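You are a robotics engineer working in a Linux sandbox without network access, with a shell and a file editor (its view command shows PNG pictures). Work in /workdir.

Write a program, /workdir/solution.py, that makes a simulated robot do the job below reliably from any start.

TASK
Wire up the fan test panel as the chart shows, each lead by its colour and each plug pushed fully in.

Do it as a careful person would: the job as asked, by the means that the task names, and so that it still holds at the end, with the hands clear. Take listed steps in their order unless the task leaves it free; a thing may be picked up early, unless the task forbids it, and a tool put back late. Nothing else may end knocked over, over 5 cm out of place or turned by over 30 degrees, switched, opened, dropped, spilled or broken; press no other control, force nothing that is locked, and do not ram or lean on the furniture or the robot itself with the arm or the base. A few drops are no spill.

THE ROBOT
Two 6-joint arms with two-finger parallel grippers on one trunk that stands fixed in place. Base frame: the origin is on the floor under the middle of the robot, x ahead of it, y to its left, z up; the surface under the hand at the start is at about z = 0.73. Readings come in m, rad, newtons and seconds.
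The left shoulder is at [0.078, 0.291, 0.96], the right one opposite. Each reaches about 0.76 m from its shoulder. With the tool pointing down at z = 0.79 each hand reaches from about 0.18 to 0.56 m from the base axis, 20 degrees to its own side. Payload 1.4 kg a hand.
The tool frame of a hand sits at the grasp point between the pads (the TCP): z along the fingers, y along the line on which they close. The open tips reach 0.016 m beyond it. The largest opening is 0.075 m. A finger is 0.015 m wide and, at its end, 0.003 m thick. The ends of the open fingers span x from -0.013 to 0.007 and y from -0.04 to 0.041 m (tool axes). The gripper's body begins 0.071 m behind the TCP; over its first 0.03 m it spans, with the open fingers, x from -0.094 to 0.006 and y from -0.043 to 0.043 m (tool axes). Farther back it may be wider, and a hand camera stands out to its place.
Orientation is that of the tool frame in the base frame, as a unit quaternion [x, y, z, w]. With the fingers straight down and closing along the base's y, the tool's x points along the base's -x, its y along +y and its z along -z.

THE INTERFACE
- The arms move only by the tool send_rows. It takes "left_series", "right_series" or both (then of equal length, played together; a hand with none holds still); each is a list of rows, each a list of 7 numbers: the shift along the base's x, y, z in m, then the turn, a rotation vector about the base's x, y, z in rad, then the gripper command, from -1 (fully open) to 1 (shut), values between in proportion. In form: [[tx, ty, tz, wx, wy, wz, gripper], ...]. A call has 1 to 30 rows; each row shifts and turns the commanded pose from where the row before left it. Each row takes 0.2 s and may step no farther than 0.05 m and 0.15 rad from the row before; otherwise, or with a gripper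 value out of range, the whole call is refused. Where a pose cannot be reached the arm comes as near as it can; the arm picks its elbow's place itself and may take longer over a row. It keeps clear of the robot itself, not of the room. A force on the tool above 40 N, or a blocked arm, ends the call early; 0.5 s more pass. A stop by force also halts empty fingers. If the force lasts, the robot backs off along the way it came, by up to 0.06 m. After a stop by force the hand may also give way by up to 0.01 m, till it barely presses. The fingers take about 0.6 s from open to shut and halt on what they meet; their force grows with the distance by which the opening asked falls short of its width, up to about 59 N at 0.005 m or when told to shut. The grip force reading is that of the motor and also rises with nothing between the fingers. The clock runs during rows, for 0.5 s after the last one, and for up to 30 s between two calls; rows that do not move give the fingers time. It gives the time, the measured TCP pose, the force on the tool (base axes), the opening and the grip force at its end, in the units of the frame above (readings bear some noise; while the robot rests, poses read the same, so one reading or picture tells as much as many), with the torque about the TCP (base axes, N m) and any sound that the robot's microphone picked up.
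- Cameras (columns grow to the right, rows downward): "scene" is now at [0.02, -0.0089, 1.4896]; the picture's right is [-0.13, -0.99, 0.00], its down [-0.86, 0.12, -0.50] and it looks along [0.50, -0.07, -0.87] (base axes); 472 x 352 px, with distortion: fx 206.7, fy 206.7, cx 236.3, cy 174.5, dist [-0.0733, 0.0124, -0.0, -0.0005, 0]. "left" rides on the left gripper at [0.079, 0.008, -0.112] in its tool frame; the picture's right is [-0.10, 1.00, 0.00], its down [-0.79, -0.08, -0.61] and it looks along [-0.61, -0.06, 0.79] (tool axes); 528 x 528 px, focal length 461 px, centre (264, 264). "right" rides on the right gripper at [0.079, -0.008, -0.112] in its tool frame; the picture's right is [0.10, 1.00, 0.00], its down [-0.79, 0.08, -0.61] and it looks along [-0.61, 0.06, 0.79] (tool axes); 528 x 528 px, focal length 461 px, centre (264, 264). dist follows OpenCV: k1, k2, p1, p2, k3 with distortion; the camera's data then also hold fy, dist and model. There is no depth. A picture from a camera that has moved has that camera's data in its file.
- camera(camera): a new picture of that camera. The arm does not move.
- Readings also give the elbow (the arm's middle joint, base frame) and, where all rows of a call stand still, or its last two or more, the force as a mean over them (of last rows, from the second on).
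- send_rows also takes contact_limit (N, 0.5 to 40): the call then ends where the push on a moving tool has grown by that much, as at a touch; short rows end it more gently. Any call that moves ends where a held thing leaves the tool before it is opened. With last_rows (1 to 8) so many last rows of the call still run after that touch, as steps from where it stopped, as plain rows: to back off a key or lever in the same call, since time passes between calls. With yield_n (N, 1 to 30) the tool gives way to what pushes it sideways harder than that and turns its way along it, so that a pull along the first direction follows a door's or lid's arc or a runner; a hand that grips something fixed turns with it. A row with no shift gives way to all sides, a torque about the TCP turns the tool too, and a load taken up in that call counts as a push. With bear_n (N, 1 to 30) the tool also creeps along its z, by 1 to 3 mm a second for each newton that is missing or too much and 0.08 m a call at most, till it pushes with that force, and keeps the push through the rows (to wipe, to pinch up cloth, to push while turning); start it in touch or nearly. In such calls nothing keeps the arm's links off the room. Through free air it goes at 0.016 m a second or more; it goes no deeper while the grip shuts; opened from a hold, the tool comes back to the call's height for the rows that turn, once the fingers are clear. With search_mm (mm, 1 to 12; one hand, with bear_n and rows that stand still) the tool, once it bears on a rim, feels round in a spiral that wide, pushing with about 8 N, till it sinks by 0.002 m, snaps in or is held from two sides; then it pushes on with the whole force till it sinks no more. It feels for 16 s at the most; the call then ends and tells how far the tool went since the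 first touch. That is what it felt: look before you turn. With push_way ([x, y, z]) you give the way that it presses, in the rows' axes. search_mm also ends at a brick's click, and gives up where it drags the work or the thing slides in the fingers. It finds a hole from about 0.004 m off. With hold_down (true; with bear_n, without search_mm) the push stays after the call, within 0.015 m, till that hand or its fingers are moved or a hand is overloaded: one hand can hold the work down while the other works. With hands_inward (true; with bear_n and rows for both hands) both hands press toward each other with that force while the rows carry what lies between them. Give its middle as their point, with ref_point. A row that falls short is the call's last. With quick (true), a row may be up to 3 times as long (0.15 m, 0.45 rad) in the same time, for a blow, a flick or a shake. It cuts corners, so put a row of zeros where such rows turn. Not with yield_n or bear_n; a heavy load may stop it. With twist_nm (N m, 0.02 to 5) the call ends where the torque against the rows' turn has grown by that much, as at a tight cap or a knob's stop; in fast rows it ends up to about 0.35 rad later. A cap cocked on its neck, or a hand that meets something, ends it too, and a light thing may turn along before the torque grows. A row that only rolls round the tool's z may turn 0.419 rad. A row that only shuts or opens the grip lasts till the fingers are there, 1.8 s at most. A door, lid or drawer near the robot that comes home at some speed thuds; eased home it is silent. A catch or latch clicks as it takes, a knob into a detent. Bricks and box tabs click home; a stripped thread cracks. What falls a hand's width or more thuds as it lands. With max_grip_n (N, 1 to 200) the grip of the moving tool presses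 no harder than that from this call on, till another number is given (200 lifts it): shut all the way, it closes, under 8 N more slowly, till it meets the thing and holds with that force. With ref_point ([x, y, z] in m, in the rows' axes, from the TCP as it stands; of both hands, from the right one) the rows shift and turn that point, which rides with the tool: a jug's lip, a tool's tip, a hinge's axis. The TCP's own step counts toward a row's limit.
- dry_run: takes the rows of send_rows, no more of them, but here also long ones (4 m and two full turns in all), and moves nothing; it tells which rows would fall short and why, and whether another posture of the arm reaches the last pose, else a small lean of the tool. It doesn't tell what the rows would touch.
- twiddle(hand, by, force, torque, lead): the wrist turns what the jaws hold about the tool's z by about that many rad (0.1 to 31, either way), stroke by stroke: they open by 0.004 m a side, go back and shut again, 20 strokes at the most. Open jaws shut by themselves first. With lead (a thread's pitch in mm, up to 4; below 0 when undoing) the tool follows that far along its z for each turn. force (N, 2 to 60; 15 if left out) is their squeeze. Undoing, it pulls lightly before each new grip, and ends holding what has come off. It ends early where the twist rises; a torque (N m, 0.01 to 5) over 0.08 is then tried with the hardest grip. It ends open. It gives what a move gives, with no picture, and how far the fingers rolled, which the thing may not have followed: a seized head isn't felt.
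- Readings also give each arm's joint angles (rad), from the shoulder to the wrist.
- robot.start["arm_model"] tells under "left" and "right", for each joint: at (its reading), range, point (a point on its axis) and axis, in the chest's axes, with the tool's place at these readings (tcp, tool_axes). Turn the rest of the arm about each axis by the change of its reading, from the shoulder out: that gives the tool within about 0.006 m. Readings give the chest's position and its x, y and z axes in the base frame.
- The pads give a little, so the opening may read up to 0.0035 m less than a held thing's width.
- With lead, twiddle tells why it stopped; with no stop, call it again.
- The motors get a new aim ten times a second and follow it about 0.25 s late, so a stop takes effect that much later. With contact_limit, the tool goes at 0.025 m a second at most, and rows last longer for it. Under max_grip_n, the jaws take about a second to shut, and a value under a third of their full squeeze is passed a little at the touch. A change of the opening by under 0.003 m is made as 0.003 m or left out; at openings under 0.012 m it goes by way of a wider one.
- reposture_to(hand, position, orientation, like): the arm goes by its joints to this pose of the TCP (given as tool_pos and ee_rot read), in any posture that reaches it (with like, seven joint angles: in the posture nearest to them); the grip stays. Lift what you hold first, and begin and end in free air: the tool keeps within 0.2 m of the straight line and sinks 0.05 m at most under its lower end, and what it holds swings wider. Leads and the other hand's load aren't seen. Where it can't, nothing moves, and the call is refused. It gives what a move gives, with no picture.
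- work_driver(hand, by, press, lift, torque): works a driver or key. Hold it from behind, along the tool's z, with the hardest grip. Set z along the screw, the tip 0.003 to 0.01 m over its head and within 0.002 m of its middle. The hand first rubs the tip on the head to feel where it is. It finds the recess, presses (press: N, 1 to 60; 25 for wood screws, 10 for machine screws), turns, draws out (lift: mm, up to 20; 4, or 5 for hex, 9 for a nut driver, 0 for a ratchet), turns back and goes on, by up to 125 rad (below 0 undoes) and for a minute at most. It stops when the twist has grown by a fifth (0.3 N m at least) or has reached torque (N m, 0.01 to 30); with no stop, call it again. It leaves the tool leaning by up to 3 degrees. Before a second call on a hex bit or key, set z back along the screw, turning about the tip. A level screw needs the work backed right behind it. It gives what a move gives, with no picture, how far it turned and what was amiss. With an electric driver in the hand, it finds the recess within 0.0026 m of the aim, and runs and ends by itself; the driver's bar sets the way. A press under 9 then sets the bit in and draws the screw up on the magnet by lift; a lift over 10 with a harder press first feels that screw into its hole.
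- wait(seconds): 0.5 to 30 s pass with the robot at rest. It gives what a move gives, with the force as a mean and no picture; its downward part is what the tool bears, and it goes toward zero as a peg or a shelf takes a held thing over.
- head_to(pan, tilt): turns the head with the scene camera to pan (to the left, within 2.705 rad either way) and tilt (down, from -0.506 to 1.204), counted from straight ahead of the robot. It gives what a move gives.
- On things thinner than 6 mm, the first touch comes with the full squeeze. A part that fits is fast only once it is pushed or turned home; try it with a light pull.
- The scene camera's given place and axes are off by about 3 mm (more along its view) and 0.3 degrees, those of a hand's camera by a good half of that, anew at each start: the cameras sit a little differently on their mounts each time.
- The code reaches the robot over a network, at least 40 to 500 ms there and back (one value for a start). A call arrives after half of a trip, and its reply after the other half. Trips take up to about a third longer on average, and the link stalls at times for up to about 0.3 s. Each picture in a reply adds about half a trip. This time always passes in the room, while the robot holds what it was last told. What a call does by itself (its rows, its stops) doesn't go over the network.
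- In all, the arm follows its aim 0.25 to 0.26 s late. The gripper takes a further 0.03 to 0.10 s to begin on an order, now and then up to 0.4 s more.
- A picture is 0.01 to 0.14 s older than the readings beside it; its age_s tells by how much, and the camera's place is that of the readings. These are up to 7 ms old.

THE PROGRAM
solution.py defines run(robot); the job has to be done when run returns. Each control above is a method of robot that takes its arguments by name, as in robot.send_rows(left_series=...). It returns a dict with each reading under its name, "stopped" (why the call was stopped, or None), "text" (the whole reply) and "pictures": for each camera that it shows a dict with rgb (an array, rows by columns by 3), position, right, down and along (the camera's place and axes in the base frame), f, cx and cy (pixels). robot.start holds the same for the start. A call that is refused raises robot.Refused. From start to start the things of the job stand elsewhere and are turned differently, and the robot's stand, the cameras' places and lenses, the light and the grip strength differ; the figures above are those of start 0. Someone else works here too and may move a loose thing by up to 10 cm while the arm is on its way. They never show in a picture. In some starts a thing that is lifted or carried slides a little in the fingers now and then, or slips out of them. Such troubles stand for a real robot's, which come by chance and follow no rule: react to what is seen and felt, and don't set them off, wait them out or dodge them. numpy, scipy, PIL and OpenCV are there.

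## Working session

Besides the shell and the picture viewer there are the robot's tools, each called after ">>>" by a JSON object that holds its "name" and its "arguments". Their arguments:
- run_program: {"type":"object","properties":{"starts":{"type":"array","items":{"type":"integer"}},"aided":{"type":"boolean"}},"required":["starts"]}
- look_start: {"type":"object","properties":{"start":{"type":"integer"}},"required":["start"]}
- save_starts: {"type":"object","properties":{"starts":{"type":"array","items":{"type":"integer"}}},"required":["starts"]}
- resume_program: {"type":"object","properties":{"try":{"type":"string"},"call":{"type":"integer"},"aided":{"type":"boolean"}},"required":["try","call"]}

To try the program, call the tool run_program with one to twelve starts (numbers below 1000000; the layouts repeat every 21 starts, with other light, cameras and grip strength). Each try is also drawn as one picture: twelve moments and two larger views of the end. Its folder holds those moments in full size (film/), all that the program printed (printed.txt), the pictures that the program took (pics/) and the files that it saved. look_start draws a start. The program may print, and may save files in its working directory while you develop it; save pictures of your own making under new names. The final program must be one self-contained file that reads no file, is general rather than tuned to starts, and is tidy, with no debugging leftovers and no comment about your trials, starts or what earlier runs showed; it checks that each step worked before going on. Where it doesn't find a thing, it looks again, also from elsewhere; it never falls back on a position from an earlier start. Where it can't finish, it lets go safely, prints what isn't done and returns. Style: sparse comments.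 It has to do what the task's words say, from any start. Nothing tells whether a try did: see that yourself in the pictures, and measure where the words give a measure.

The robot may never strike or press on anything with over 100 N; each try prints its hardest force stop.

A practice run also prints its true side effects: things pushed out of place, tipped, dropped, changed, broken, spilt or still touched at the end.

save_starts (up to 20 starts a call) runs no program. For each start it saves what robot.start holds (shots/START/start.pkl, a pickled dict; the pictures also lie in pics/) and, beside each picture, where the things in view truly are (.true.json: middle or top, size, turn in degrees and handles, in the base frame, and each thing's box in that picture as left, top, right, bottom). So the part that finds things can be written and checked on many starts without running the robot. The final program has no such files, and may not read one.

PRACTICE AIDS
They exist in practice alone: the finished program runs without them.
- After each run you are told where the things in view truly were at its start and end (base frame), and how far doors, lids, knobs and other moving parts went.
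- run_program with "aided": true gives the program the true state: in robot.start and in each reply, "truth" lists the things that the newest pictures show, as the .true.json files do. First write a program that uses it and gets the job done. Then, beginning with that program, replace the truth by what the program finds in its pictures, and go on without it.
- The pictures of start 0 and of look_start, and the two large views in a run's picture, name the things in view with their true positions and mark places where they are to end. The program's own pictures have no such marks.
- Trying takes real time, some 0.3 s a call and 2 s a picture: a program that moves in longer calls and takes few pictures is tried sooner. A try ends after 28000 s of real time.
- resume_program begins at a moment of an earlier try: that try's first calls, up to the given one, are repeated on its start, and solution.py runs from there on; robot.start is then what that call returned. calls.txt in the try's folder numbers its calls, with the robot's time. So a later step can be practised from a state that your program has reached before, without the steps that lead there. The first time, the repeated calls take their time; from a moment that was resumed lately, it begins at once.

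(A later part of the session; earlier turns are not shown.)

```bash
cd /workdir; cat src/c_plugs.py
```

```text
def ramp(value, low, high):
    return np.clip((value - low) / (high - low), 0, 1)


class Colours:
    """How much each pixel of a view looks like each lead colour (0 to 1), judged against the table."""

    def __init__(self, view):
        def shrink(image):
            return cv2.resize(image, (image.shape[1] // 4, image.shape[0] // 4), interpolation=cv2.INTER_AREA)

        table = shrink(view.free) > 0.99
        spots = view.on_table(np.stack(np.indices(table.shape)[::-1], -1) * 4 + 1.5)
        table &= ~view.blocked(spots, *PANEL[0] + [[-0.002], [0.002]]) & inside(spots, TABLE)
        rgb = view.rgb if view.dist is not None else cv2.GaussianBlur(view.rgb, (0, 0), 0.7)
        usual = np.median(shrink(rgb)[table] if table.sum() > 100 else rgb[view.free > 0], 0)
        a, b, light = np.moveaxis(log_colour(np.log((rgb + 8) / (usual + 8)).astype(np.float32)), -1, 0)
        chroma, hue = np.hypot(a, b), np.degrees(np.arctan2(b, a))
        self.of = {}
        for colour, own in HUES.items():
            width, full = (35, 0.55) if colour in ('green', 'blue') else (16, 0.8)
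            self.of[colour] = ramp(chroma, 0.12, full) * ramp(abs((hue - own + 180) % 360 - 180), width, width - 6)
        plain = ramp(chroma, 0.35, 0.2)
        self.bare = (chroma < 0.17) & (light < 0.3) & (light > -0.6)
        weight = (table & (shrink(self.bare.astype(np.float32)) > 0.9)).astype(np.float32)
        size = 2 if view.dist is not None else int(np.clip(3.0 / view.p[2], 8, 24))
        filled = gaussian_filter(shrink(light) * weight, size / 2) / (gaussian_filter(weight, size / 2) + 1e-4)
        ground = np.clip(np.where(weight > 0, shrink(light), filled) * 100 + 128, 0, 255).astype(np.uint8)
        ground = (cv2.resize(cv2.medianBlur(ground, 2 * size + 1), light.shape[::-1]).astype(np.float32) - 128) / 100
        self.of['black'] = plain * ramp(ground - light, 0.3, 0.6)
        self.deep = ramp(ground - light, 0.5, 0.8)
        self.of['white'] = plain * ramp(light - ground, 0.1, 0.3)

    def foreign(self, colour, among=COLOURS):
        return np.max([self.of[other] for other in among if other != colour], 0)


def colours(view):
    view.colours = view.colours or Colours(view)
    return view.colours


def edge_strength(view):
    """How sharp an edge each pixel lies on (0 to 1), for eight directions of its normal."""
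    if view.edges is None:
        gy, gx = np.gradient(cv2.GaussianBlur(np.log(view.rgb + 15), (0, 0), 1.3), axis=(0, 1))
        slopes = np.array([np.linalg.norm(gx * np.cos(a) + gy * np.sin(a), axis=2) for a in np.arange(8) * np.pi / 8])
        view.edges = np.tanh(np.maximum(slopes - np.roll(slopes, 4, 0), 0) / 0.08)
    return view.edges


class Plug:
    def __init__(self, colour, shoulder, way, score=0.0):
        self.colour, self.shoulder, self.way, self.score = colour, shoulder, way, score

    @property
    def yaw(self):
        return float(np.arctan2(self.way[1], self.way[0]))

    @property
    def tilt(self):
        return float(-np.arcsin(self.way[2]))

    @property
    def middle(self):
        return self.shoulder - self.way * BARREL / 2

    @property
    def tip(self):
        return self.shoulder + self.way * PIN

    @property
    def axes(self):
        across = unit(np.cross(Z, self.way))
        return np.array([self.way, across, np.cross(self.way, across)])

    def points(self, local):
        return self.shoulder + local @ self.axes

    def out_of(self, p, R):
        return Plug(self.colour, p + R @ self.shoulder, R @ self.way, self.score)

    def into(self, p, R):
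        return Plug(self.colour, (self.shoulder - p) @ R, self.way @ R, self.score)

    def overlaps(self, other):
        a, b = (plug.points(np.outer(np.linspace(-BARREL, 0, 7), X))[:, :2] for plug in (self, other))
        return np.linalg.norm(a[:, None] - b, axis=2).min() < 0.0085

    def reversed(self):
        return Plug(self.colour, self.shoulder - self.way * BARREL, -self.way, self.score)

    def resting(self, tilt):
        """The plug on the table with its tail raised by this angle."""
        way = heading(self.yaw) * np.cos(tilt) - Z * np.sin(tilt)
        return Plug(self.colour, np.r_[self.middle[:2], AXIS_Z + abs(way[2]) * BARREL / 2] + way * BARREL / 2, way, self.score)


def plug_templates(step):
    """Kernels for the barrel, its flanks, its tail and the room ahead of it, at every 10 degrees."""
    reach = int(0.046 / step)
    dx, dy = np.mgrid[-reach:reach + 1, -reach:reach + 1] * step
    for yaw in np.radians(np.arange(-180, 180, 10)):
        s, t = dx * np.cos(yaw) + dy * np.sin(yaw), abs(dy * np.cos(yaw) - dx * np.sin(yaw))
        parts = [(abs(s) < 0.013) & (t < 0.0055), (abs(s) < 0.02) & (t > 0.0115) & (t < 0.017),
                 (s < -0.02) & (s > -0.042) & (t < 0.003), (s > 0.026) & (s < 0.042) & (t < 0.004)]
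        yield yaw, [(part / part.sum()).astype(np.float32) for part in parts]


def mesh(xs, ys, zs):
    return np.stack(np.meshgrid(xs, ys, zs, indexing='ij'), -1)


def find_plugs(view, colour, boxes, around, reach, least=0.3):
    """Rough poses of the plugs of that colour that lie on the table, best first. The boxes hide what is behind them."""
    step = 0.002
    spans = (np.arange(middle - half, middle + half, step) for middle, half in zip(around, np.add(reach, [0.04, 0.04])))
    grid = mesh(*spans, AXIS_Z)[:, :, 0]
    seen = view.warp(grid, view.free) * inside(grid, TABLE)
    for low, high in boxes:
        seen[view.blocked(grid, low, high)] = 0
    flat = view.warp(grid, colours(view).of[colour].astype(np.float32)) * seen
    best, way = np.zeros_like(flat), np.zeros_like(flat)
    for yaw, (barrel, flanks, tail, ahead) in plug_templates(step):
        score = cv2.filter2D(flat, -1, 0.85 * barrel - 0.7 * flanks + 0.25 * tail - 0.3 * ahead)
        way[score > best] = yaw
        best = np.maximum(best, score)
    bare = view.warp(grid, colours(view).bare.astype(np.float32))
    best *= ramp(gaussian_filter(bare * seen, 12) / (gaussian_filter(seen, 12) + 0.01), 0.25, 0.5)
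    rows, columns = np.nonzero((best == maximum_filter(best, 7)) & (best > least))
    plugs = []
    for i, j in sorted(zip(rows, columns), key=lambda ij: -best[ij]):
        plug = Plug(colour, grid[i, j] + heading(way[i, j]) * BARREL / 2, heading(way[i, j]), float(best[i, j]))
        if all(norm(plug.middle - other.middle) > 0.012 for other in plugs):
            plugs.append(plug)
    return plugs


def plug_outline(view, plug):
    """Points (along the plug, across it, up) on its outline in this view, with their normals in the picture."""
    angles = np.linspace(0, 2 * np.pi, 40, endpoint=False)

    def hull(rings):
        points = np.concatenate([np.c_[np.full(40, s), r * np.cos(angles), r * np.sin(angles)] for s, r in rings])
        uv = view.project(plug.points(points)).astype(np.float32)
        order = cv2.convexHull(uv, returnPoints=False)[:, 0]
        return points[order], uv[order]

    barrel = hull([(0, RADIUS - 0.001), (-0.001, RADIUS), (0.001 - BARREL, RADIUS), (-BARREL, RADIUS - 0.001)])
    relief = hull([(-BARREL, 0.0043), (-BARREL - RELIEF, 0.0027)])
    cord = hull([(-BARREL - RELIEF, 0.0024), (-BARREL - RELIEF - 0.02, 0.0045)])
    pin = hull([(0, 0.0022), (PIN, 0.0022)])
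    points, normals = [], []
    for (corners, uv), others in ((barrel, (relief, cord, pin)), (relief, (barrel, cord))):
        corners, uv = np.r_[corners, corners[:1]], np.r_[uv, uv[:1]]
        length = np.r_[0, np.cumsum(np.linalg.norm(np.diff(uv, axis=0), axis=1))]
        for s in np.arange(0, length[-1], max(2.0, length[-1] / 70)):
            k = np.searchsorted(length, s, 'right') - 1
            t = (s - length[k]) / (length[k + 1] - length[k])
            pixel = (uv[k] + t * (uv[k + 1] - uv[k])).tolist()
            if all(cv2.pointPolygonTest(other[1], pixel, True) < -1 for other in others):
                points.append(corners[k] + t * (corners[k + 1] - corners[k]))
                normal = unit(uv[k + 1] - uv[k])[::-1] * [1, -1]
                normals.append(normal * np.sign(normal @ (pixel - uv.mean(0))))
    return np.reshape(points, (-1, 3)), np.reshape(normals, (-1, 2))


def fit_plug(view, plug, spread, on_table=True):
    """Fits a plug's outline. Spread: the guess's deviations along, across, up, in yaw and in pitch.

    The score is the share of the outline in sight that was found. Black and white tell only on the table.
    """
    edges, own = edge_strength(view), colours(view).of[plug.colour]
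    covered = np.maximum(colours(view).foreign(plug.colour, HUES), 1 - view.free)
    trust = 0.7 if plug.colour in HUES else 0.5 if on_table else 0.0

    def pose(x):
        way = unit(plug.way + x[3:] @ plug.axes[1:])
        return Plug(plug.colour, plug.middle + x[:3] @ plug.axes + way * BARREL / 2, way)

    def merit(uv, normals):
        def look_up(image, offset=0, layer=()):
            u, v = np.moveaxis(np.clip(np.round(uv + offset * normals), 0, len(own) - 1).astype(int), -1, 0)
            return image[layer + (v, u)]

        sharp = look_up(edges, 0, (np.round(np.arctan2(normals[..., 1], normals[..., 0]) * 8 / np.pi).astype(int) % 8,))
        hidden = (look_up(covered, -3) > 0.4) | (uv.min(-1) < 2) | (uv.max(-1) > len(own) - 3)
        return np.where(hidden, 0.25, sharp * (1 - trust + trust * ramp(look_up(own, -3) - look_up(own, 3), 0, 0.6))), hidden

    points, normals = plug_outline(view, plug)
    if len(points) < 20:
        return None
    random, best = np.random.default_rng(0), np.zeros((1, 5))
    for count, scale in ((2000, 1.2), (60, 0.3), (40, 0.1)):
        xs = np.concatenate([best, *(best + scale * random.normal(size=(count, len(best), 5)) * spread)])
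        lever = points + X * BARREL / 2
        local = points + xs[:, None, :3] + np.cross(np.c_[0 * xs[:, 0], -xs[:, 4], xs[:, 3]][:, None], lever)
        scores = merit(view.project(plug.points(local)), normals)[0].mean(1) - 0.015 * ((xs / spread) ** 2).sum(1)
        best = xs[np.argsort(-scores)[:15]]
    # Neighbouring edge points err alike, the more so where a shadow passes for the plug.
    x, logs, weight = best[0], np.log(view.rgb + 15), 0.25 if plug.colour in HUES else 0.06
    for span in (3, 2):
        points, normals = plug_outline(view, pose(x))
        uv, offsets = view.project(pose(x).points(points)), np.arange(-span - 3, span + 3.1, 0.5)
        line, i = uv[:, None] + normals[:, None] * offsets[:, None], np.arange(len(uv))
        value, hidden = merit(line, normals[:, None])
        slope = np.linalg.norm(gaussian_filter1d(view.at(line, view.rgb if plug.colour in HUES else logs), 1.6, axis=1, order=1), axis=2)
        k = (value * np.sqrt(slope) * np.exp(-0.3 * (offsets / span) ** 2))[:, 6:-6].argmax(1) + 6
        in_sight = ~hidden[:, len(offsets) // 2]
        good = in_sight & (value[i, k] > 0.35)
        if good.sum() < 12:
            return None
        for _ in range(2):
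            k = k + np.argmax([slope[i, k - 1], slope[i, k], slope[i, k + 1]], 0) - 1
        found, start = uv + normals * (offsets[0] + 0.5 * peak(slope, k))[:, None], x
        x, _, weights = robust_fit(lambda x: ((view.project(pose(x).points(points)) - found) * normals).sum(1)[good],
                                   np.full(good.sum(), 0.6), np.diag(np.square(spread)) * weight, start=start)
    fitted = pose(x)
    good[good] = weights > 0.3
    fitted.score = good.sum() / max((0.7 if on_table else 0.4) * len(uv), in_sight.sum())
    front = (points[:, 0] > -0.0015) & (normals @ unit(view.project(fitted.tip) - view.project(fitted.middle)) > 0.5)
    if on_table and good[front].sum() < 2:
        fitted.score /= 2
    return fitted


def filled(view, plug):
    """Whether the barrel shows the plug's own colour wherever no cord lies over it."""
    sight = unit(plug.middle - view.p)
    across = unit(np.cross(sight, plug.way))
    body = plug.middle + mesh(np.linspace(-0.011, 0.011, 9), np.linspace(-0.0048, 0.0048, 5), 0)[..., :2] @ [plug.way, across]
    uv = view.project(body)
    own = (view.at(uv, colours(view).of[plug.colour] * view.free) > 0.4).mean()
    other = (view.at(uv, np.maximum(colours(view).foreign(plug.colour), 1 - view.free), 1) > 0.3).mean()
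    return own > 0.4 and own + other > (0.7 if plug.colour == 'white' else 0.85)


def has_tail(view, plug):
    """How clearly a cord leaves the plug's rear."""
    own = np.maximum(colours(view).of[plug.colour], 0.4 * colours(view).foreign(plug.colour))
    rays = mesh(np.linspace(-0.3, 0.3, 9), np.linspace(0.004, 0.032, 8), 0)[:, :, 0]
    local = np.stack([-BARREL - rays[..., 1], rays[..., 0] * rays[..., 1], -0.1 * rays[..., 1]], -1)
    uv = view.project(plug.points(local))
    return np.where(view.at(uv, view.free) > 0.99, view.at(uv, own), 0.4).mean(1).max()


def lying_plugs(view, colour, boxes, around, reach):
    """The plugs of that colour on the table near a place, surest first."""
    fits = [fit_plug(view, guess, [0.005, 0.002, 0.001, 0.15, 0.03])
            for rough in find_plugs(view, colour, boxes, around, reach)[:6] for guess in (rough, rough.reversed())]
    fits = [plug for plug in fits if plug and plug.score > 0.4 and filled(view, plug) and has_tail(view, plug) > 0.3]
    plugs = []
    for plug in sorted(fits, key=lambda plug: -plug.score - 0.6 * has_tail(view, plug)):
        if not any(plug.overlaps(other) for other in plugs):
            plugs.append(plug)
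    return plugs


def refit(view, plug):
    """The lying plug as a close view from behind shows it, or None. Its springy cord may hold its tail up."""
    fits = []
    for tilt in (0.0, 0.15, 0.3, 0.42):
        spread = [0.003 if view.registered else 0.005, 0.004, 0.0007, 0.1, 0.04 if tilt else 0.02]
        fit = fit_plug(view, plug.resting(tilt), spread, False)
        if fit and (fit.score > 0.7 or fit.score > 0.45 and filled(view, fit)):
            fits.append(fit)
            if fit.score > 0.93:
                break
    best = max(fits, key=lambda fit: fit.score - 0.3 * fit.tilt, default=None)
    return best and best.resting(best.tilt * (best.tilt > 0.06))


def clutter(view, without=None):
    """How surely each pixel shows some lead; a mere shadow counts for little."""
    maps = colours(view).of
    return np.max([own * colours(view).deep if colour == 'black' else own for colour, own in maps.items() if colour != without], 0)


def cover(view, plug):
    """How much lies over the plug or where the fingers are to come down; above 1 the barrel is hard to take."""
    body = np.zeros(view.grey.shape, np.uint8)
    outline = view.project(plug.points(plug_outline(view, plug)[0])).astype(np.int32)
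    cv2.fillConvexPoly(body, cv2.convexHull(outline), 1)
    margin = np.ones((2 * round(0.003 * view.f[0] / norm(plug.middle - view.p)) + 1,) * 2, np.uint8)
    core = cv2.erode(body, margin)
    # Along the outline, the plug's own shadow passes for a black cord.
    lead = np.where(cv2.dilate(body, margin) > core, colours(view).foreign(plug.colour, [*HUES, 'white']),
                    np.where(body, clutter(view, plug.colour), clutter(view)))
    uv = view.project(plug.points(mesh(np.arange(-0.036, -0.003, 0.001), np.arange(-0.015, 0.0151, 0.001), 0)))
    return float(((view.at(uv, lead * view.free) > 0.5) * (1 + 5 * view.at(uv, core))).sum()) / 90


def trace_cord(view, plug):
    """Points every 5 mm along the plug's cord, as far as it shows."""
    own = colours(view).of[plug.colour]
    hidden = np.maximum(colours(view).foreign(plug.colour), 1 - view.free)
    reward = gaussian_filter(np.maximum(own * view.free, 0.6 * hidden), 2.0) - 0.45
    paths, yaws, scores = plug.points(-X * (BARREL + RELIEF))[None, None], np.array([plug.yaw + np.pi]), np.zeros(1)
    paths[..., 2] = 2 * CORD_R
    bends = np.linspace(-0.36, 0.36, 7)
    for _ in range(40):
        yaws = (yaws[:, None] + bends).ravel()
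        paths = np.repeat(paths, len(bends), 0)
        ends = paths[:, -1] + 0.005 * np.c_[np.cos(yaws), np.sin(yaws), 0 * yaws]
        scores = (scores[:, None] - 2.5 * bends ** 2).ravel() + view.at(view.project(ends), reward)
        order = np.argsort(-scores)
        keep = order[np.sort(np.unique(np.round(np.c_[ends[order] / 0.0012, yaws[order] / 0.15]), axis=0, return_index=True)[1])[:80]]
        paths, yaws, scores = np.concatenate([paths, ends[:, None]], 1)[keep], yaws[keep], scores[keep]
    return paths[0, :1 + np.argmax(np.cumsum(view.at(view.project(paths[0]), reward, -0.1)))]


def free_stretches(view, plug):
    """Places where the plug's cord can be pinched, nearest first.

    Each is given as the length of lead from there to the shoulder and the plug as if that were straight.
    """
    path, lead = trace_cord(view, plug), np.maximum(clutter(view), 1 - view.free)
    flanks = np.r_[np.arange(-0.012, -0.0045, 0.001), np.arange(0.005, 0.0125, 0.001)]
    for k in range(2, len(path) - 2):
        way, length = unit(path[k - 2] - path[k + 2]), BARREL + RELIEF + 0.005 * k
        straight = Plug(plug.colour, path[k] + way * length, way)
        along = np.linspace(-0.01, 0.01, 11) - length
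        core, sides = (view.project(straight.points(mesh(along, across, 0))) for across in ([-0.001, 0, 0.001], flanks))
        if (view.at(core, colours(view).of[plug.colour]).max(1) > 0.4).all() and (view.at(sides, lead, 1) > 0.5).mean() < 0.05:
            yield length, straight
```

```bash
cd /workdir; cat src/d_arm.py; cat harness.py
```

```text
DETOURS = (0, 0), (0.03, 0.02), (0.05, 0.05), (0, 0.08), (0.05, 0.12), (-0.04, 0.02), (-0.08, 0.02)


class Setback(Exception):
    """A step did not work; the hand lets go safely and the plug is tried anew."""


class Caught(Setback):
    """The carried lead hangs on something."""


def hand_points(p, R, width):
    """Points on the fingers, the gripper's body and its camera."""
    edge = np.linspace(FINGER, np.roll(FINGER, 1, 0), 4, endpoint=False).reshape(-1, 3) + Y * width / 2
    body = mesh((-0.094, -0.044, 0.006), (-0.043, 0, 0.043), (-0.071, -0.11)).reshape(-1, 3)
    camera = mesh((0.06, 0.1), (-0.03, 0.03), (-0.135, -0.1)).reshape(-1, 3)
    return p + np.r_[edge, edge * [1, -1, 1], body, camera] @ R.T


def clearance(pose, width, boxes):
    points, boxes = hand_points(*pose, width)[:, None], np.array(boxes)
    outside = np.maximum(boxes[:, 0] - points, points - boxes[:, 1])
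    return float((np.linalg.norm(np.maximum(outside, 0), axis=2) + np.minimum(outside.max(2), 0)).min())


def between(a, b, count):
    spin = rotvec(b[1] @ a[1].T)
    return [(a[0] + t * (b[0] - a[0]), turn(t * spin) @ a[1]) for t in np.linspace(0, 1, count + 1)[1:]]


class Arm:
    """One arm, steered by where its tool truly is in the panel's frame.

    aim is what the joints are told, q what they read, push the part of the aim that makes force.
    """

    def __init__(self, robot, side, chain, calibration):
        self.robot, self.side, self.chain, self.calibration = robot, side, chain, calibration
        self.sign = 1 if side == 'left' else -1
        self.mount = np.array(MOUNT[side][0]), turn(MOUNT[side][1])
        self.play, self.swing = 0.0, chain.at[0]
        self.read(robot.start)
        self.aim, self.push, self.grip = self.q, np.zeros(6), GAP
        self.held = self.grasped = None
        self.parked = False

    def read(self, reply):
        q = np.array(reply[self.side + '_joint angles'])[JOINTS]
        tcp, _, jac, _ = self.chain.forward(q)
        error = np.array(reply[self.side + '_tool_pos']) - tcp
        self.q = q + jac[:3].T @ np.linalg.solve(jac[:3] @ jac[:3].T + 0.02 * np.eye(3), error)
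        self.width = reply[self.side + '_gripper_width']
        self.force = np.array(reply[self.side + '_force'])
        self.play, self.swing = self.play_at(self.q), self.q[0]

    def play_at(self, q):
        return float(np.clip(self.play - (q[0] - self.swing) / PLAY, -1, 1))

    @property
    def lag(self):
        return self.aim - self.push - self.q

    def stiction(self, q):
        return np.maximum(STICTION, 0.0016 * abs(self.chain.load(q)))

    @property
    def slack(self):
        return np.array([self.play, np.clip(self.lag[1] / STICTION[1], -1, 1)])

    @property
    def pose(self):
        return self.calibration.pose(self.side, self.q, self.slack)

    def solve(self, p, R, margin=0.05):
        """Joint readings for a true pose; None if it is out of reach."""
        out = self.calibration.to_base(p, R)[0] - self.chain.points[0]
        seed = np.array([-np.arctan2(out[1], out[0]), 0.6, 1.3, 0.3, 1.57, 0.0])
        q = self.calibration.joints(self.side, p, R, seed, np.zeros(2))
        if q is None or (q < self.chain.range[:, 0] + margin).any() or (q > self.chain.range[:, 1] - margin).any():
            return None
        tcp, tool = self.chain.forward(q)[:2]
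        camera = tcp + tool @ CAMERA_BACK
        over_stand = camera[2] > 0.93 and norm((camera - self.chain.points[0])[:2]) > 0.125 + margin / 10
        return q if q[2] > 0.2 + 2 * margin and (over_stand or camera[0] > STAND_X + margin / 10) else None

    def lead(self, p, R, before):
        """Readings and the aim that bring the tool to rest at a pose, leading each joint by its stiction."""
        q = self.solve(p, R, margin=0.0)
        if q is not None:
            way = np.tanh((q - before) / 0.004)
            q = self.calibration.joints(self.side, p, R, q, np.array([self.play_at(q), way[1]]))
        if q is None:
            raise Setback('a pose is out of reach')
        return q, q + self.stiction(q) * way

    def rows_to(self, aim, grip=None, step=0.045):
        (p0, R0), (p1, R1) = self.chain.forward(self.aim)[:2], self.chain.forward(aim)[:2]
        shift, spin = p1 - p0, rotvec(R1 @ R0.T)
        count = int(np.ceil(max(1, norm(shift) / step, norm(spin) / 0.14)))
        self.aim, self.grip, self.parked = aim, self.grip if grip is None else grip, False
        return [[*(shift / count).tolist(), *(spin / count).tolist(), 1 - 2 * self.grip / GAP] for _ in range(count)]

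    def still(self, count):
        return [[0.0] * 6 + [1 - 2 * self.grip / GAP] for _ in range(count)]

    def rows(self, *poses, grip=None, step=0.045):
        aims, q = [], self.q
        for pose in poses:
            self.play, self.swing = self.play_at(q), q[0]
            q, aim = self.lead(*pose, q)
            aims.append(aim)
        self.push = np.zeros(6)
        return [row for aim in aims for row in self.rows_to(aim, grip, step)]

    def resync(self):
        """After a stop or a shortfall the aim is unknown, so it is set to where the arm is."""
        self.aim, self.push = self.q, np.zeros(6)
        p, R = self.chain.forward(self.q)[:2]
        try:
            self.read(self.robot.reposture_to(hand=self.side, position=p.tolist(), like=np.insert(self.q, 2, 0).tolist(),
                                              orientation=Rotation.from_matrix(R).as_quat().tolist()))
        except self.robot.Refused:
            pass

    def take_in(self, reply):
        """Gives what went wrong in a call, if anything."""
        self.read(reply)
        trouble = reply['stopped'] or ('the arm fell short' if 'out of reach' in reply['text'] else None)
        if trouble:
            note('TROUBLE', trouble, [line for line in reply['text'].split('\n') if 'out of reach' in line])
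            self.resync()
        return trouble

    def send(self, rows):
        """Gives what went wrong, if anything, and what was heard."""
        heard = ''
        for k in range(0, len(rows), 30):
            reply = self.robot.send_rows(**{self.side + '_series': rows[k:k + 30]})
            heard += str(reply.get('heard', ''))
            trouble = self.take_in(reply)
            if trouble:
                break
        note('     ', self.side, 'at', self.pose[0] * 1000, 'lag', self.lag * 1000, 'F', self.force, 'w', self.width * 1000, heard)
        return trouble, heard

    def move(self, *poses, grip=None, step=0.045, settle=0):
        trouble, _ = self.send(self.rows(*poses, grip=grip, step=step) + self.still(settle))
        if trouble:
            raise Setback(trouble)

    def reach(self, *poses, step=0.045):
        """Like move, but makes up for what the soft joints leave over at the last pose."""
        self.move(*poses, step=step)
        for _ in range(2):
            note('reached', (self.pose[0] - poses[-1][0]) * 1000)
            if norm(self.pose[0] - poses[-1][0]) > 0.003:
                self.move(poses[-1])

    def haul(self, *poses, film=None):
        """Like move, but in stages, and back to where it began if the lead in the hand comes taut."""
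        way, done = [self.pose], 1
        for pose in poses:
            way += between(way[-1], pose, 1 + int(norm(pose[0] - way[-1][0]) / 0.1))
        for k in range(1, len(way)):
            if k == len(way) - 1 or norm(way[k + 1][0] - way[done - 1][0]) > 0.1:
                self.move(*way[done:k + 1], step=0.03)
                done = k + 1
                film and film()  # dev
                if abs(self.lag[3:5]).max() > 0.09:
                    self.move(*way[k - 1::-1], step=0.03)
                    raise Caught('the lead is caught')

    def reaches(self, *poses, margin=0.08):
        return all(self.solve(*pose, margin=margin) is not None for pose in poses)

    def set_grip(self, grip):
        self.grip = grip
        self.send(self.still(1))

    def ways(self, start, goal):
        """Ways to the goal: straight, by raised or drawn-back corners, and at last along the joints' own arcs."""
        shoulder = self.calibration.to_panel(self.chain.points[0], np.eye(3))[0]
        for curved, inward, (back, up) in itertools.product((False, True), (0, 0.05), DETOURS):
            ends = [(p + [-back, inward * np.sign(shoulder[1] - p[1]), up], R) if up else (p, R) for p, R in (start, goal)]
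            if not curved:
                yield ends * bool(up) + [goal]
            elif self.reaches(*ends, margin=0.0):
                arc = np.linspace(*(self.solve(*end, margin=0.0) for end in ends), 6)
                yield [self.calibration.pose(self.side, q, np.zeros(2)) for q in arc] + [goal]

    def route(self, goal, boxes, start=None):
        """Poses that lead to the goal and keep the hand off the boxes."""
        start, width = start or self.pose, max(self.width, self.grip)
        least = min(0.012, clearance(start, width, boxes), clearance(goal, width, boxes)) - 0.002
        for poses in self.ways(start, goal):
            path = [pose for a, b in zip([start] + poses, poses) for pose in between(a, b, 2 + int(norm(a[0] - b[0]) / 0.02))]
            if all(clearance(pose, width, boxes) > least for pose in path) and self.reaches(*poses, *path[2::3], margin=0.0):
                return poses
        raise Setback('no free way for the hand')

    @property
    def tip(self):
        """Where the held plug's pin ends."""
        p, R = self.pose
        return p + R @ self.held.tip

    def tip_jacobian(self):
        _, R, jac, _ = self.chain.forward(self.q)
        return turn(-Z * self.calibration.x[3]) @ (jac[:3] + np.cross(jac[3:].T, R @ self.held.tip).T)

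    def loaded(self, base, ahead, up=0.0):
        """Rows that make the pin bear with this force, by winding up the soft joints from the base."""
        self.push = np.array([ahead, 0, up]) @ self.tip_jacobian() / STIFFNESS
        return self.rows_to(base + self.push)

    def press(self, force):
        if self.send(self.loaded(self.aim - self.push, force) + self.still(1))[0]:
            raise Setback('stopped in front of the socket')

    def nudge(self, changes):
        """Turns single joints a little, allowing for their stiction."""
        aim, stiction = self.aim.copy(), self.stiction(self.q)
        for j, change in changes.items():
            way = np.sign(change)
            aim[j] = self.q[j] + self.push[j] + change + way * max(0.7 * stiction[j], way * self.lag[j])
        if self.send(self.rows_to(aim))[0]:
            raise Setback('stopped in front of the socket')

    def steer(self, goal):
        """In free air, aims the pin so that a press, which bends the wrist, takes it to the goal."""
        joints, tolerance = [4, 1], np.array([0.0006, 0.002])
        for _ in range(4):
            jac, tip = self.tip_jacobian(), self.tip
            bend = jac[:, 3:5] @ jac[0, 3:5]
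            slope = bend[1:] / bend[0]
            error = (goal - tip)[1:] + slope * tip[0]
            note('steer', (tip - goal) * 1000, 'error', error * 1000)
            if (abs(error) < tolerance).all():
                return
            changes = np.linalg.solve(jac[1:, joints] - np.outer(slope, jac[0, joints]), error)
            self.nudge({j: change for j, change, off in zip(joints, changes, abs(error) >= tolerance) if off})

    def slide(self, height):
        """Draws the touching pin up or down the face till it is at that height or sinks in."""
        start = self.tip
        way = np.sign(height - start[2])
        for _ in range(6):
            note('slide', self.tip[0] * 1000, (self.tip[2] - height) * 1000)
            if way * (height - self.tip[2]) < 0.001 or self.tip[0] > start[0] + 0.0015:
                return
            self.nudge({1: way * 0.002 / self.tip_jacobian()[2, 1]})

    def shoot(self):
        picture = self.robot.camera(camera=self.side)['pictures'][self.side]
        read = View(picture)
        R = Rotation.from_matrix(read.R @ turn(MOUNT[self.side][1]).T).as_matrix()
        q = self.chain.inverse(read.p - R @ MOUNT[self.side][0], R, self.q)
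        self.q = self.q if q is None else q
        return picture, self.width, self.q, self.slack

    def look(self, lettering, shot=None):
        """A view from the hand; the panel in it corrects the calibration."""
        picture, width, q, slack = shot or self.shoot()
        prior = self.calibration.expect(self.side, q, slack)
        p, R = self.calibration.pose(self.side, q, slack)
        view = View(picture, p + R @ self.mount[0], R @ self.mount[1])
        view.tool = p, R
        view.mask_fingers(width)
        result = register(view, prior, lettering)
        if result:
            self.calibration.update(*result)
        note(self.side, 'look', result and np.r_[result[0][:3] * 1000, np.degrees(result[0][3:])], 'at', view.tool[0] * 1000)
        return view


import pickle as _pickle, traceback as _tb
_notes, _run = [], run
def note(*a):
    _notes.append(' '.join(np.array2string(np.asarray(x), precision=2, suppress_small=True, max_line_width=200) if isinstance(x, np.ndarray) else '%.3f' % x if isinstance(x, float) else str(x) for x in a))
_shown, _count = [], [0]
def show(view, *plugs, tag=''):
    _shown.append(dict(n=_count[0], id=view.id, p=view.p, R=view.R, tool=view.tool, width=getattr(view, 'width', None), reg=view.registered, tag=tag,
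                       plugs=[(p.colour, p.shoulder, p.way, p.score) for p in plugs if p is not None]))
_init, _mask = View.__init__, View.mask_fingers
def _tagged(self, picture, *a):
    _init(self, picture, *a); self.id = picture.get('id')
def _masked(self, width):
    _mask(self, width); self.width = width
View.__init__, View.mask_fingers = _tagged, _masked
class _Recorder:
    def __init__(s, robot): s.robot, s.start, s.Refused, s.log = robot, robot.start, robot.Refused, []
    def __getattr__(s, name):
        def call(**k):
            try: r = getattr(s.robot, name)(**k)
            except s.Refused as e:
                s.log.append((name, k, str(e))); note('#%d %s REFUSED %s' % (len(s.log), name, e)); raise
            _count[0] = len(s.log) + 1
            for c, p in r.get('pictures', {}).items(): p['id'] = (_count[0], c)
            s.log.append((name, k, {**r, 'pictures': {c: {a: b for a, b in p.items() if a != 'rgb'} for c, p in r.get('pictures', {}).items()}}))
            note('   #%d %s t=%s %s' % (len(s.log), name, r.get('time'), r.get('stopped') or ''))
            return r
        return call
def run(robot):
    rec = _Recorder(robot)
    try: _run(rec)
    except Exception: print(_tb.format_exc()); note(_tb.format_exc())
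    _pickle.dump((robot.start, rec.log), open('log.pkl', 'wb'))
    _pickle.dump(_shown, open('shown.pkl', 'wb'))
    open('notes.txt', 'w').write('\n'.join(_notes) + '\n')
```

```bash
cd /workdir; sed -n 1,380p src/e_task.py
```

```text
PITCH = np.radians(34)
OPENING = 0.026
CARRY_Z = 0.085
CORD_REACH = 0.3
TOUCH = 5.0
# How far the arm gives under a push without its readings showing it, in m for each newton.
FLEX = 0.00028
# A plug jams when its tail rides high, and the wrist gives that way under the push.
NOSE_UP = unit(X + 0.03 * Z)


class Hold:
    """A way for an arm to hold a lead: by the barrel, or by the cord at a length behind the shoulder."""

    def __init__(self, arm, pitch=PITCH, length=None, flip=0.0):
        self.arm, self.pitch, self.length, self.flip = arm, pitch, length, flip
        self.opening = 0.016 if length else OPENING

    def pose(self, plug, up=0.0, back=0.0):
        if self.length:
            R = attitude(plug.yaw + self.flip, self.pitch)
            p = plug.shoulder - heading(plug.yaw) * (self.length + back) - R @ (FINGER[4] + FINGER[5]) / 2
            return np.r_[p[:2], 0.0165 + up], R
        p = plug.points([-0.032, 0, 0.0105] + np.array([0.02, 0, 0.004]) * (PITCH - self.pitch))
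        return p + up * Z - back * heading(plug.yaw), attitude(plug.yaw, self.pitch * (1 - plug.tilt / PITCH))

    @property
    def hanging(self):
        """How high the hand has to rise for the plug to come clear of the other leads."""
        return self.length + PIN if self.length else CARRY_Z - 0.017

    def laying(self, plug):
        """Poses that lay the held plug down there; a hanging one touches first and is drawn back."""
        if self.length:
            return [self.pose(plug, self.hanging * t + 0.003, -0.01 - 0.6 * self.length * t) for t in (1, 0.5, 0)] + [self.pose(plug, 0.003)]
        return [self.pose(plug, up) for up in (self.hanging, 0.03, 0.001)]

    def fits(self, plug, boxes):
        return (clearance(self.pose(plug), self.opening, boxes) > 0.004
                and clearance(self.pose(plug), self.opening, PANEL[1:2]) > (0.004 if self.pitch == PITCH else 0.018)
                and self.arm.reaches(self.pose(plug), self.pose(plug, self.hanging)))


def plug_pose(held, tip):
    """The tool's pose in which the held plug points at the panel with its pin ending there."""
    R = attitude(0, PITCH)
    R = turn(np.cross(R @ held.way, NOSE_UP)) @ R
    return tip - R @ held.tip, R


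def plug_box(k):
    return socket(k) + np.array([[-BARREL - RELIEF, -0.008, -0.008], [0, 0.008, 0.008]])


def hindrance(sockets, plug):
    """How much a lead wired to these sockets would lie in the way of a loose plug."""
    middle, half = SOCKET_Y[sockets].mean(), abs(np.diff(SOCKET_Y[sockets])[0]) / 2
    angles = np.linspace(0, np.pi, 40)
    loop = np.c_[-0.03 - np.sqrt(max(0.19 ** 2 - half ** 2, 0.001)) * np.sin(angles), middle + half * np.cos(angles)]
    apart = np.linalg.norm(loop - plug.middle[:2], axis=1).min()
    return np.exp(-(apart / 0.03) ** 2) + 0.3 * (abs(plug.middle[1] - middle) < half)


def hoisting(arm, start, landing):
    """Poses that raise a lead by its plug till the other one hangs free, and let that down at the landing."""
    def at(x, y, z, pitch):
        return np.array([x, y, z]), attitude(0, pitch)

    for top, y in itertools.product((0.47, 0.42), np.linspace(start, landing, 4)):
        poses = [at(-0.12, y, 0.25, PITCH), at(-0.12, y, top, 1.05), at(-0.07, landing, top, 1.05),
                 at(-0.16, landing, 0.33, 0.85), at(-0.17, landing, 0.2, PITCH)]
        if arm.reaches(*poses):
            return poses
    return None


class Bench:
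    """What the robot knows of the panel and the leads, and how it looks for more."""

    def __init__(self, robot):
        self.robot = robot
        chest = np.array(robot.start['chest position'])
        chains = {side: Chain(robot.start['arm_model'][side], chest) for side in ('left', 'right')}
        self.calibration = Calibration(chains)
        self.arms = [Arm(robot, side, chain, self.calibration) for side, chain in chains.items()]
        self.lettering = Lettering()
        self.chart = None
        self.taken, self.snapped, self.done = set(), set(), set()
        self.places, self.tried, self.laid, self.trapped = {}, [], None, {}

    @property
    def boxes(self):
        return PANEL + [WALL] + [plug_box(k) for k in self.taken]

    def sockets(self, colour):
        return [k for k, own in enumerate(self.chart) if own == colour]

    def free_sockets(self, colour):
        return [k for k in self.sockets(colour) if k not in self.taken]

    def together(self, rows, settle=0):
        count = max(map(len, rows)) + settle
        reply = self.robot.send_rows(**{arm.side + '_series': own + arm.still(count - len(own))
                                        for arm, own in zip(self.arms, rows)})
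        for arm in self.arms:
            arm.take_in(reply)

    def rest_joints(self, arm):
        return arm.chain.inverse(np.array([0.27, 0.47 * arm.sign, 1.02]), attitude(0, 0.25), arm.chain.at)

    def park(self, arm):
        if not arm.parked:
            goal = self.calibration.pose(arm.side, self.rest_joints(arm), np.zeros(2))
            arm.move(*arm.route(goal, self.boxes))
            arm.parked = True

    def use(self, arm):
        for other in self.arms:
            if other is not arm:
                self.park(other)

    def nearest_arms(self, place):
        side = self.calibration.to_base(place, np.eye(3))[0][1]
        return sorted(self.arms, key=lambda arm: -arm.sign * side)

    def head_view(self):
        view = View(self.robot.camera(camera='scene')['pictures']['scene'])
        view.p, view.R = self.calibration.to_panel(view.p, view.R)
        return view

    def find_panel(self):
        self.together([arm.rows_to(self.rest_joints(arm)) for arm in self.arms])
        for pan, tilt in ((0.0, 0.9), (0.2, 0.8), (-0.2, 0.8), (0.0, 0.7), (0.35, 0.9), (0.1, 1.0)):
            self.robot.head_to(pan=pan, tilt=tilt)
            view = View(self.robot.camera(camera='scene')['pictures']['scene'])
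            score, origin, yaw = locate_panel(view)
            note('panel', score, origin * 1000, yaw)
            self.calibration.x[:4] = *origin, yaw
            view.p, view.R = self.calibration.to_panel(view.p, view.R)
            self.chart = read_chart(view) if score > 0.1 else None
            if self.chart:
                return self.note_places(view)
        raise Setback('the panel or its chart was not found')

    def note_places(self, view):
        """Rough places of the loose plugs from a head picture; the table's rim and the robot's shadows count for less."""
        for arm in self.arms:
            hand = view.project(hand_points(*arm.pose, arm.width)).astype(np.int32)
            cv2.fillConvexPoly(view.free, cv2.convexHull(hand), 0)
        for colour in {self.chart[k] for k in range(len(NAMES)) if k not in self.taken}:
            plugs = find_plugs(view, colour, self.boxes, (-0.1, 0.03), (0.2, 0.54))
            for plug in plugs:
                plug.score *= ramp(abs(plug.middle[1]), 0.7, 0.4) * ramp(plug.middle[0], -0.4, -0.18)
            self.places[colour] = sorted(plugs, key=lambda plug: -plug.score)[:4]
            note(colour, *[np.r_[plug.middle[:2] * 1000, np.degrees(plug.yaw), plug.score] for plug in self.places[colour]])
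        show(view, *[plug for plugs in self.places.values() for plug in plugs[:2]], tag='scene')

    def calibrate(self):
        """Both hands look at the panel from a few sides."""
        shots = {arm: [] for arm in self.arms}
        middle = -self.calibration.x[1]
        for x, y, z, pitch, grip in ((-0.15, 0.25, 0.15, 30, GAP), (-0.15, 0.14, 0.17, 15, 0), (-0.11, 0.2, 0.09, 30, 0)):
            self.together([arm.rows((np.array([x, y * arm.sign + middle / 2, z]), attitude(0, np.radians(pitch))), grip=grip)
                           for arm in self.arms], settle=2)
            for arm, own in shots.items():
                own.append(arm.shoot())
                if len(own) == 2:
                    arm.mount = locate_fingers([shot[:2] for shot in own], arm.mount)
                for shot in [] if len(own) < 2 else own if len(own) == 2 else own[-1:]:
                    self.look(arm, shot)

    def look(self, arm, shot=None):
        view = arm.look(self.lettering, shot)
        if view.registered and len(view.empty) >= 3 and not self.taken and not arm.held:
            self.lettering.learn(view)
        show(view)
        return view

    def overview_pose(self, arm, place):
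        out = self.calibration.to_base(place, np.eye(3))[0] - arm.chain.points[0]
        for share, pitch, back in itertools.product((0, 0.5, 1), (0, 10, 20), (0.06, 0.02, 0.1, -0.02)):
            yaw = share * np.arctan2(out[1], out[0])
            p = place - heading(yaw) * (back + 0.003 * pitch)
            pose = np.array([min(p[0], -0.1), min(p[1], 0.55), 0.165]), attitude(yaw, np.radians(pitch))
            if arm.reaches(pose) and clearance(pose, GAP, self.boxes) > 0.015:
                return pose
        return None

    def overview(self, arms, place):
        """A view from above by the first of these arms that gets there."""
        for arm in arms:
            pose = self.overview_pose(arm, place)
            if pose:
                self.use(arm)
                arm.move(*arm.route(pose, self.boxes), grip=GAP, settle=1)
                return self.look(arm)
        return None

    def tries_at(self, plug):
        return sum(old.colour == plug.colour and norm(old.middle - plug.middle) < 0.015 for old in self.tried)

    def survey(self, colour, arms, place):
        """Looks from above for loose plugs of that colour. Gives the view and the plugs."""
        view = self.overview(arms, place)
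        plugs = lying_plugs(view, colour, self.boxes, place, 0.17) if view else []
        note('found', colour, *[np.r_[plug.middle * 1000, np.degrees(plug.yaw), plug.score] for plug in plugs])
        show(view, *plugs, tag='lying ' + colour) if view else None  # dev
        plugs = [plug for plug in plugs if plug.score > 0.7 * plugs[0].score][:len(self.free_sockets(colour))]
        others = [old for old in self.places[colour] if all(norm(old.middle - plug.middle) > 0.025 for plug in plugs)]
        for old in others:
            if len(plugs) == len(self.free_sockets(colour)):
                old.score = 0.0
            elif norm(old.middle - place) < 0.12:
                old.score *= 0.4
        self.places[colour] = plugs + [old for old in others if old.score > 0.12]
        return view, [plug for plug in plugs if self.tries_at(plug) < 4]

    def refresh(self):
        for arm in self.arms:
            self.park(arm)
        self.note_places(self.head_view())

    def search_places(self, colour):
        """Where to look for a lead's plugs: where they last were, where the head sees them, then everywhere."""
        for fresh in (False, True):
            if fresh:
                self.refresh()
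            hints = list(self.places[colour])
            while hints:
                near = [plug for plug in hints if norm(plug.middle - hints[0].middle) < 0.12][:2]
                hints = [plug for plug in hints if plug not in near]
                yield np.mean([plug.middle for plug in near], 0), near
        for y, x in itertools.product(np.arange(0.5, -0.51, -0.125), (-0.06, -0.22)):
            yield np.array([x, y, AXIS_Z]), []

    def socket_gaps(self, view, sockets):
        """For each of these sockets in full view, how far its plug stands off the face; infinite if it is empty."""
        gaps = {}
        for k in sockets if view.registered else []:
            if k in view.empty:
                gaps[k] = np.inf
            elif (view.at(view.project(socket(k) - np.outer([0, 0.02, 0.04], X)), view.free) > 0.99).all():
                fit = fit_plug(view, Plug(self.chart[k], socket(k) - 0.002 * X, X), [0.004, 0.0004, 0.0004, 0.02, 0.02], False)
                if fit and fit.score > 0.7:
                    gaps[k] = -fit.shoulder[0]
        note('gaps', {NAMES[k]: round(gap * 1000, 1) for k, gap in gaps.items()})
        return gaps


class Wiring(Bench):
    # Planning

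    def traps(self, wired, colour):
        """Whether a wired lead lies over another one that is too short to reach its own sockets if they link."""
        own = SOCKET_Y[self.sockets(wired)]
        return (abs(own.mean() - SOCKET_Y[self.sockets(colour)].mean()) > 0.33
                and any(own.min() - 0.03 < plug.middle[1] < own.max() + 0.03 for plug in self.places[colour][:2]))

    def order(self):
        """The leads in the order in which they get least in each other's way. Black and white are hard to see in a heap."""
        def cost(first, later):
            way = [plug.middle[1] for plug in self.places[first][:2]] + list(SOCKET_Y[self.sockets(first)])
            return (1 if later in HUES else 3) * (self.traps(first, later) + sum(
                hindrance(self.sockets(first), plug) + 0.2 * (min(way) < plug.middle[1] < max(way)) for plug in self.places[later][:2]))

        costs = {pair: cost(*pair) for pair in itertools.permutations(COLOURS, 2)}
        return min(itertools.permutations(COLOURS), key=lambda order: sum(map(costs.get, itertools.combinations(order, 2))))

    def can_insert(self, arm, k):
        return arm.reaches(*((socket(k) + [x, 0, 0.01], attitude(0, PITCH)) for x in (-0.028, -0.072)), margin=0.12)

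    def inserting_hold(self, plug, k):
        """A hold by which one arm can take the plug straight to the socket, if there is one."""
        for arm in sorted(self.nearest_arms((plug.middle + socket(k)) / 2), key=lambda arm: arm.parked):
            if self.can_insert(arm, k) and Hold(arm).fits(plug, self.boxes):
                return Hold(arm)
        return None

    def pairing(self, plugs, sockets, trouble=lambda plug: 0.0):
        """Which plug goes first, and where: one that is easy to take, and so that the other is neither crossed nor dragged."""
        def cost(pair):
            plug, k = pair
            total = trouble(plug) + 0.4 * (not self.inserting_hold(plug, k)) + 0.2 * norm(plug.shoulder - socket(k))
            for other, m in itertools.product(set(plugs) - {plug}, set(sockets) - {k}):
                side = plug.middle[1] - other.middle[1]
                total += 0.1 * (side * (SOCKET_Y[k] - SOCKET_Y[m]) < 0) + 0.15 * (side * (SOCKET_Y[k] - other.middle[1]) < 0)
                total += 0.2 * (norm(other.shoulder - socket(k)) > CORD_REACH)
            return total

        return min(itertools.product(plugs, sockets), key=cost)

    def spot(self, colour):
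        """A view with loose plugs of that colour in it, and those plugs."""
        for place, hints in self.search_places(colour):
            arms = self.nearest_arms(place)
            if hints:
                plug, k = self.pairing([Plug(colour, hint.shoulder, X) for hint in hints], self.free_sockets(colour))
                hold = self.inserting_hold(plug, k)
                arms.sort(key=lambda arm: not hold or arm is not hold.arm)
                place = place + Y * 0.03 * ((len(self.tried) + 1) % 3 - 1) * bool(self.tries_at(hints[0]))
            view, plugs = self.survey(colour, arms, place)
            if plugs:
                return view, plugs
        self.tried = []
        raise Setback(f'no loose {colour} plug was found')

    def spots(self, plug, hold, near):
        """Places on the table, within the cord's reach of these sockets, where the hold can lay the plug."""
        grid = mesh(np.arange(-0.17, -0.05, 0.02), np.arange(-0.44, 0.45, 0.02), AXIS_Z).reshape(-1, 3)
        grid = [p for p in grid if all(norm(p - socket(k)) < CORD_REACH + 0.04 for k in near)]
        for yaw in (1.3, 1.9) if hold.flip else (0.0, 0.6):
            spots = [Plug(plug.colour, p, heading(np.sign(plug.yaw) * yaw), 1.0) for p in grid]
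            spots = [spot for spot in spots if hold.fits(spot, self.boxes) and hold.arm.reaches(hold.laying(spot)[0])]
            if spots:
                return spots
        return []

    def handy(self, spots, k):
        """Those of the spots from which a plug can go straight to socket k, even if it comes to lie a little off."""
        return [spot for spot in spots if all(self.inserting_hold(Plug(spot.colour, spot.shoulder + [dx, dy, 0], heading(yaw)), k)
                                              for dx, dy, yaw in ((0.01, 0.02, -0.2), (-0.01, -0.02, 0.2)))] or spots

    def clearest(self, arm, spots, target):
        """Of the spots about the one nearest to the target, that with the least lying on it."""
        if not spots:
            raise Setback('no place to put the plug down')
        nearest = min(spots, key=lambda spot: norm(spot.shoulder - target))
        spots = [spot for spot in spots if abs(spot.shoulder[1] - nearest.shoulder[1]) < 0.14]
        view = self.overview([arm], np.mean([spot.middle for spot in spots], 0))
        if view is None:
            return nearest
        lead = np.where(view.free > 0, clutter(view), 0.2)

        def cost(spot):
            patch = view.project(spot.points(mesh(np.arange(-0.05, 0.02, 0.002), np.arange(-0.028, 0.029, 0.002), -0.003)))
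            return view.at(patch, lead, 0.2).mean() + 0.1 * norm(spot.shoulder - nearest.shoulder)

        best = min(spots, key=cost)
        show(view, best, tag='spot')
        return best

    def handy_spot(self, plug, hold, k):
        """A place to lay the plug on its way to socket k."""
        spots = self.spots(plug, hold, [m for m in self.sockets(plug.colour) if m in self.taken or m == k])
        return self.clearest(hold.arm, self.handy(spots, k), (plug.shoulder + socket(k) - 0.1 * X) / 2)

    def landing(self, plug, arm, k):
        """Where a hoisted lead's loose plug is to come down, if the held one goes to socket k."""
        spots = [Plug(plug.colour, np.array([-0.1, y, AXIS_Z]), X, 1.0) for y in SOCKET_Y[k] + np.arange(-0.2, 0.21, 0.02)]
        spots = [spot for spot in spots if hoisting(arm, plug.middle[1], spot.middle[1])]
        other, = set(self.sockets(plug.colour)) - {k}
        return self.clearest(arm, self.handy(spots, other), socket(k) - 0.1 * X) if spots else None

    def cord_hold(self, view, plug, k):
        """A hold on the plug's cord where that lies free, and the plug as if the cord were straight from there."""
        useless = set()
        for again in (False, True):
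            if again:
                place = trace_cord(view, plug)[-1]
                view = self.overview(self.nearest_arms(place), place) or view
            stretches = list(free_stretches(view, plug))
            stretches = stretches[4 * self.tries_at(plug):] + stretches[:4 * self.tries_at(plug)]
            for flip, (length, straight) in itertools.product((0.0, np.pi), stretches):
                for arm, pitch in itertools.product(self.nearest_arms(plug.middle), (0.23, 0.0, PITCH)):
                    hold = Hold(arm, pitch, length, flip)
                    if (arm, pitch, flip) not in useless and hold.fits(straight, self.boxes):
                        if self.spots(plug, hold, [k]):
                            show(view, plug, straight, tag='cord')
                            return hold, straight
                        useless.add((arm, pitch, flip))
        return None

    def choose_hold(self, view, plug, k, direct):
        """How to take the plug: by the barrel, or by the cord if the barrel is covered. What has failed is varied."""
        covered, tries = cover(view, plug), self.tries_at(plug)
        by_cord = tries % 3 != 2 if covered > 1 else tries % 2 == 1 if covered > 0.4 else tries >= 2
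        note('PLAN', plug.colour, plug.shoulder * 1000, np.degrees(plug.yaw), NAMES[k], 'by cord' * int(by_cord), 'try', tries, 'cover', covered)
        holds = (Hold(arm, pitch) for arm in self.nearest_arms(plug.middle) for pitch in (PITCH, 0.25, 0.0))
        hold = direct or next((hold for hold in holds if hold.fits(plug, self.boxes) and self.spots(plug, hold, [k])), None)
        hold, held = (self.cord_hold(view, plug, k) if by_cord or not hold else None) or (hold, plug)
```

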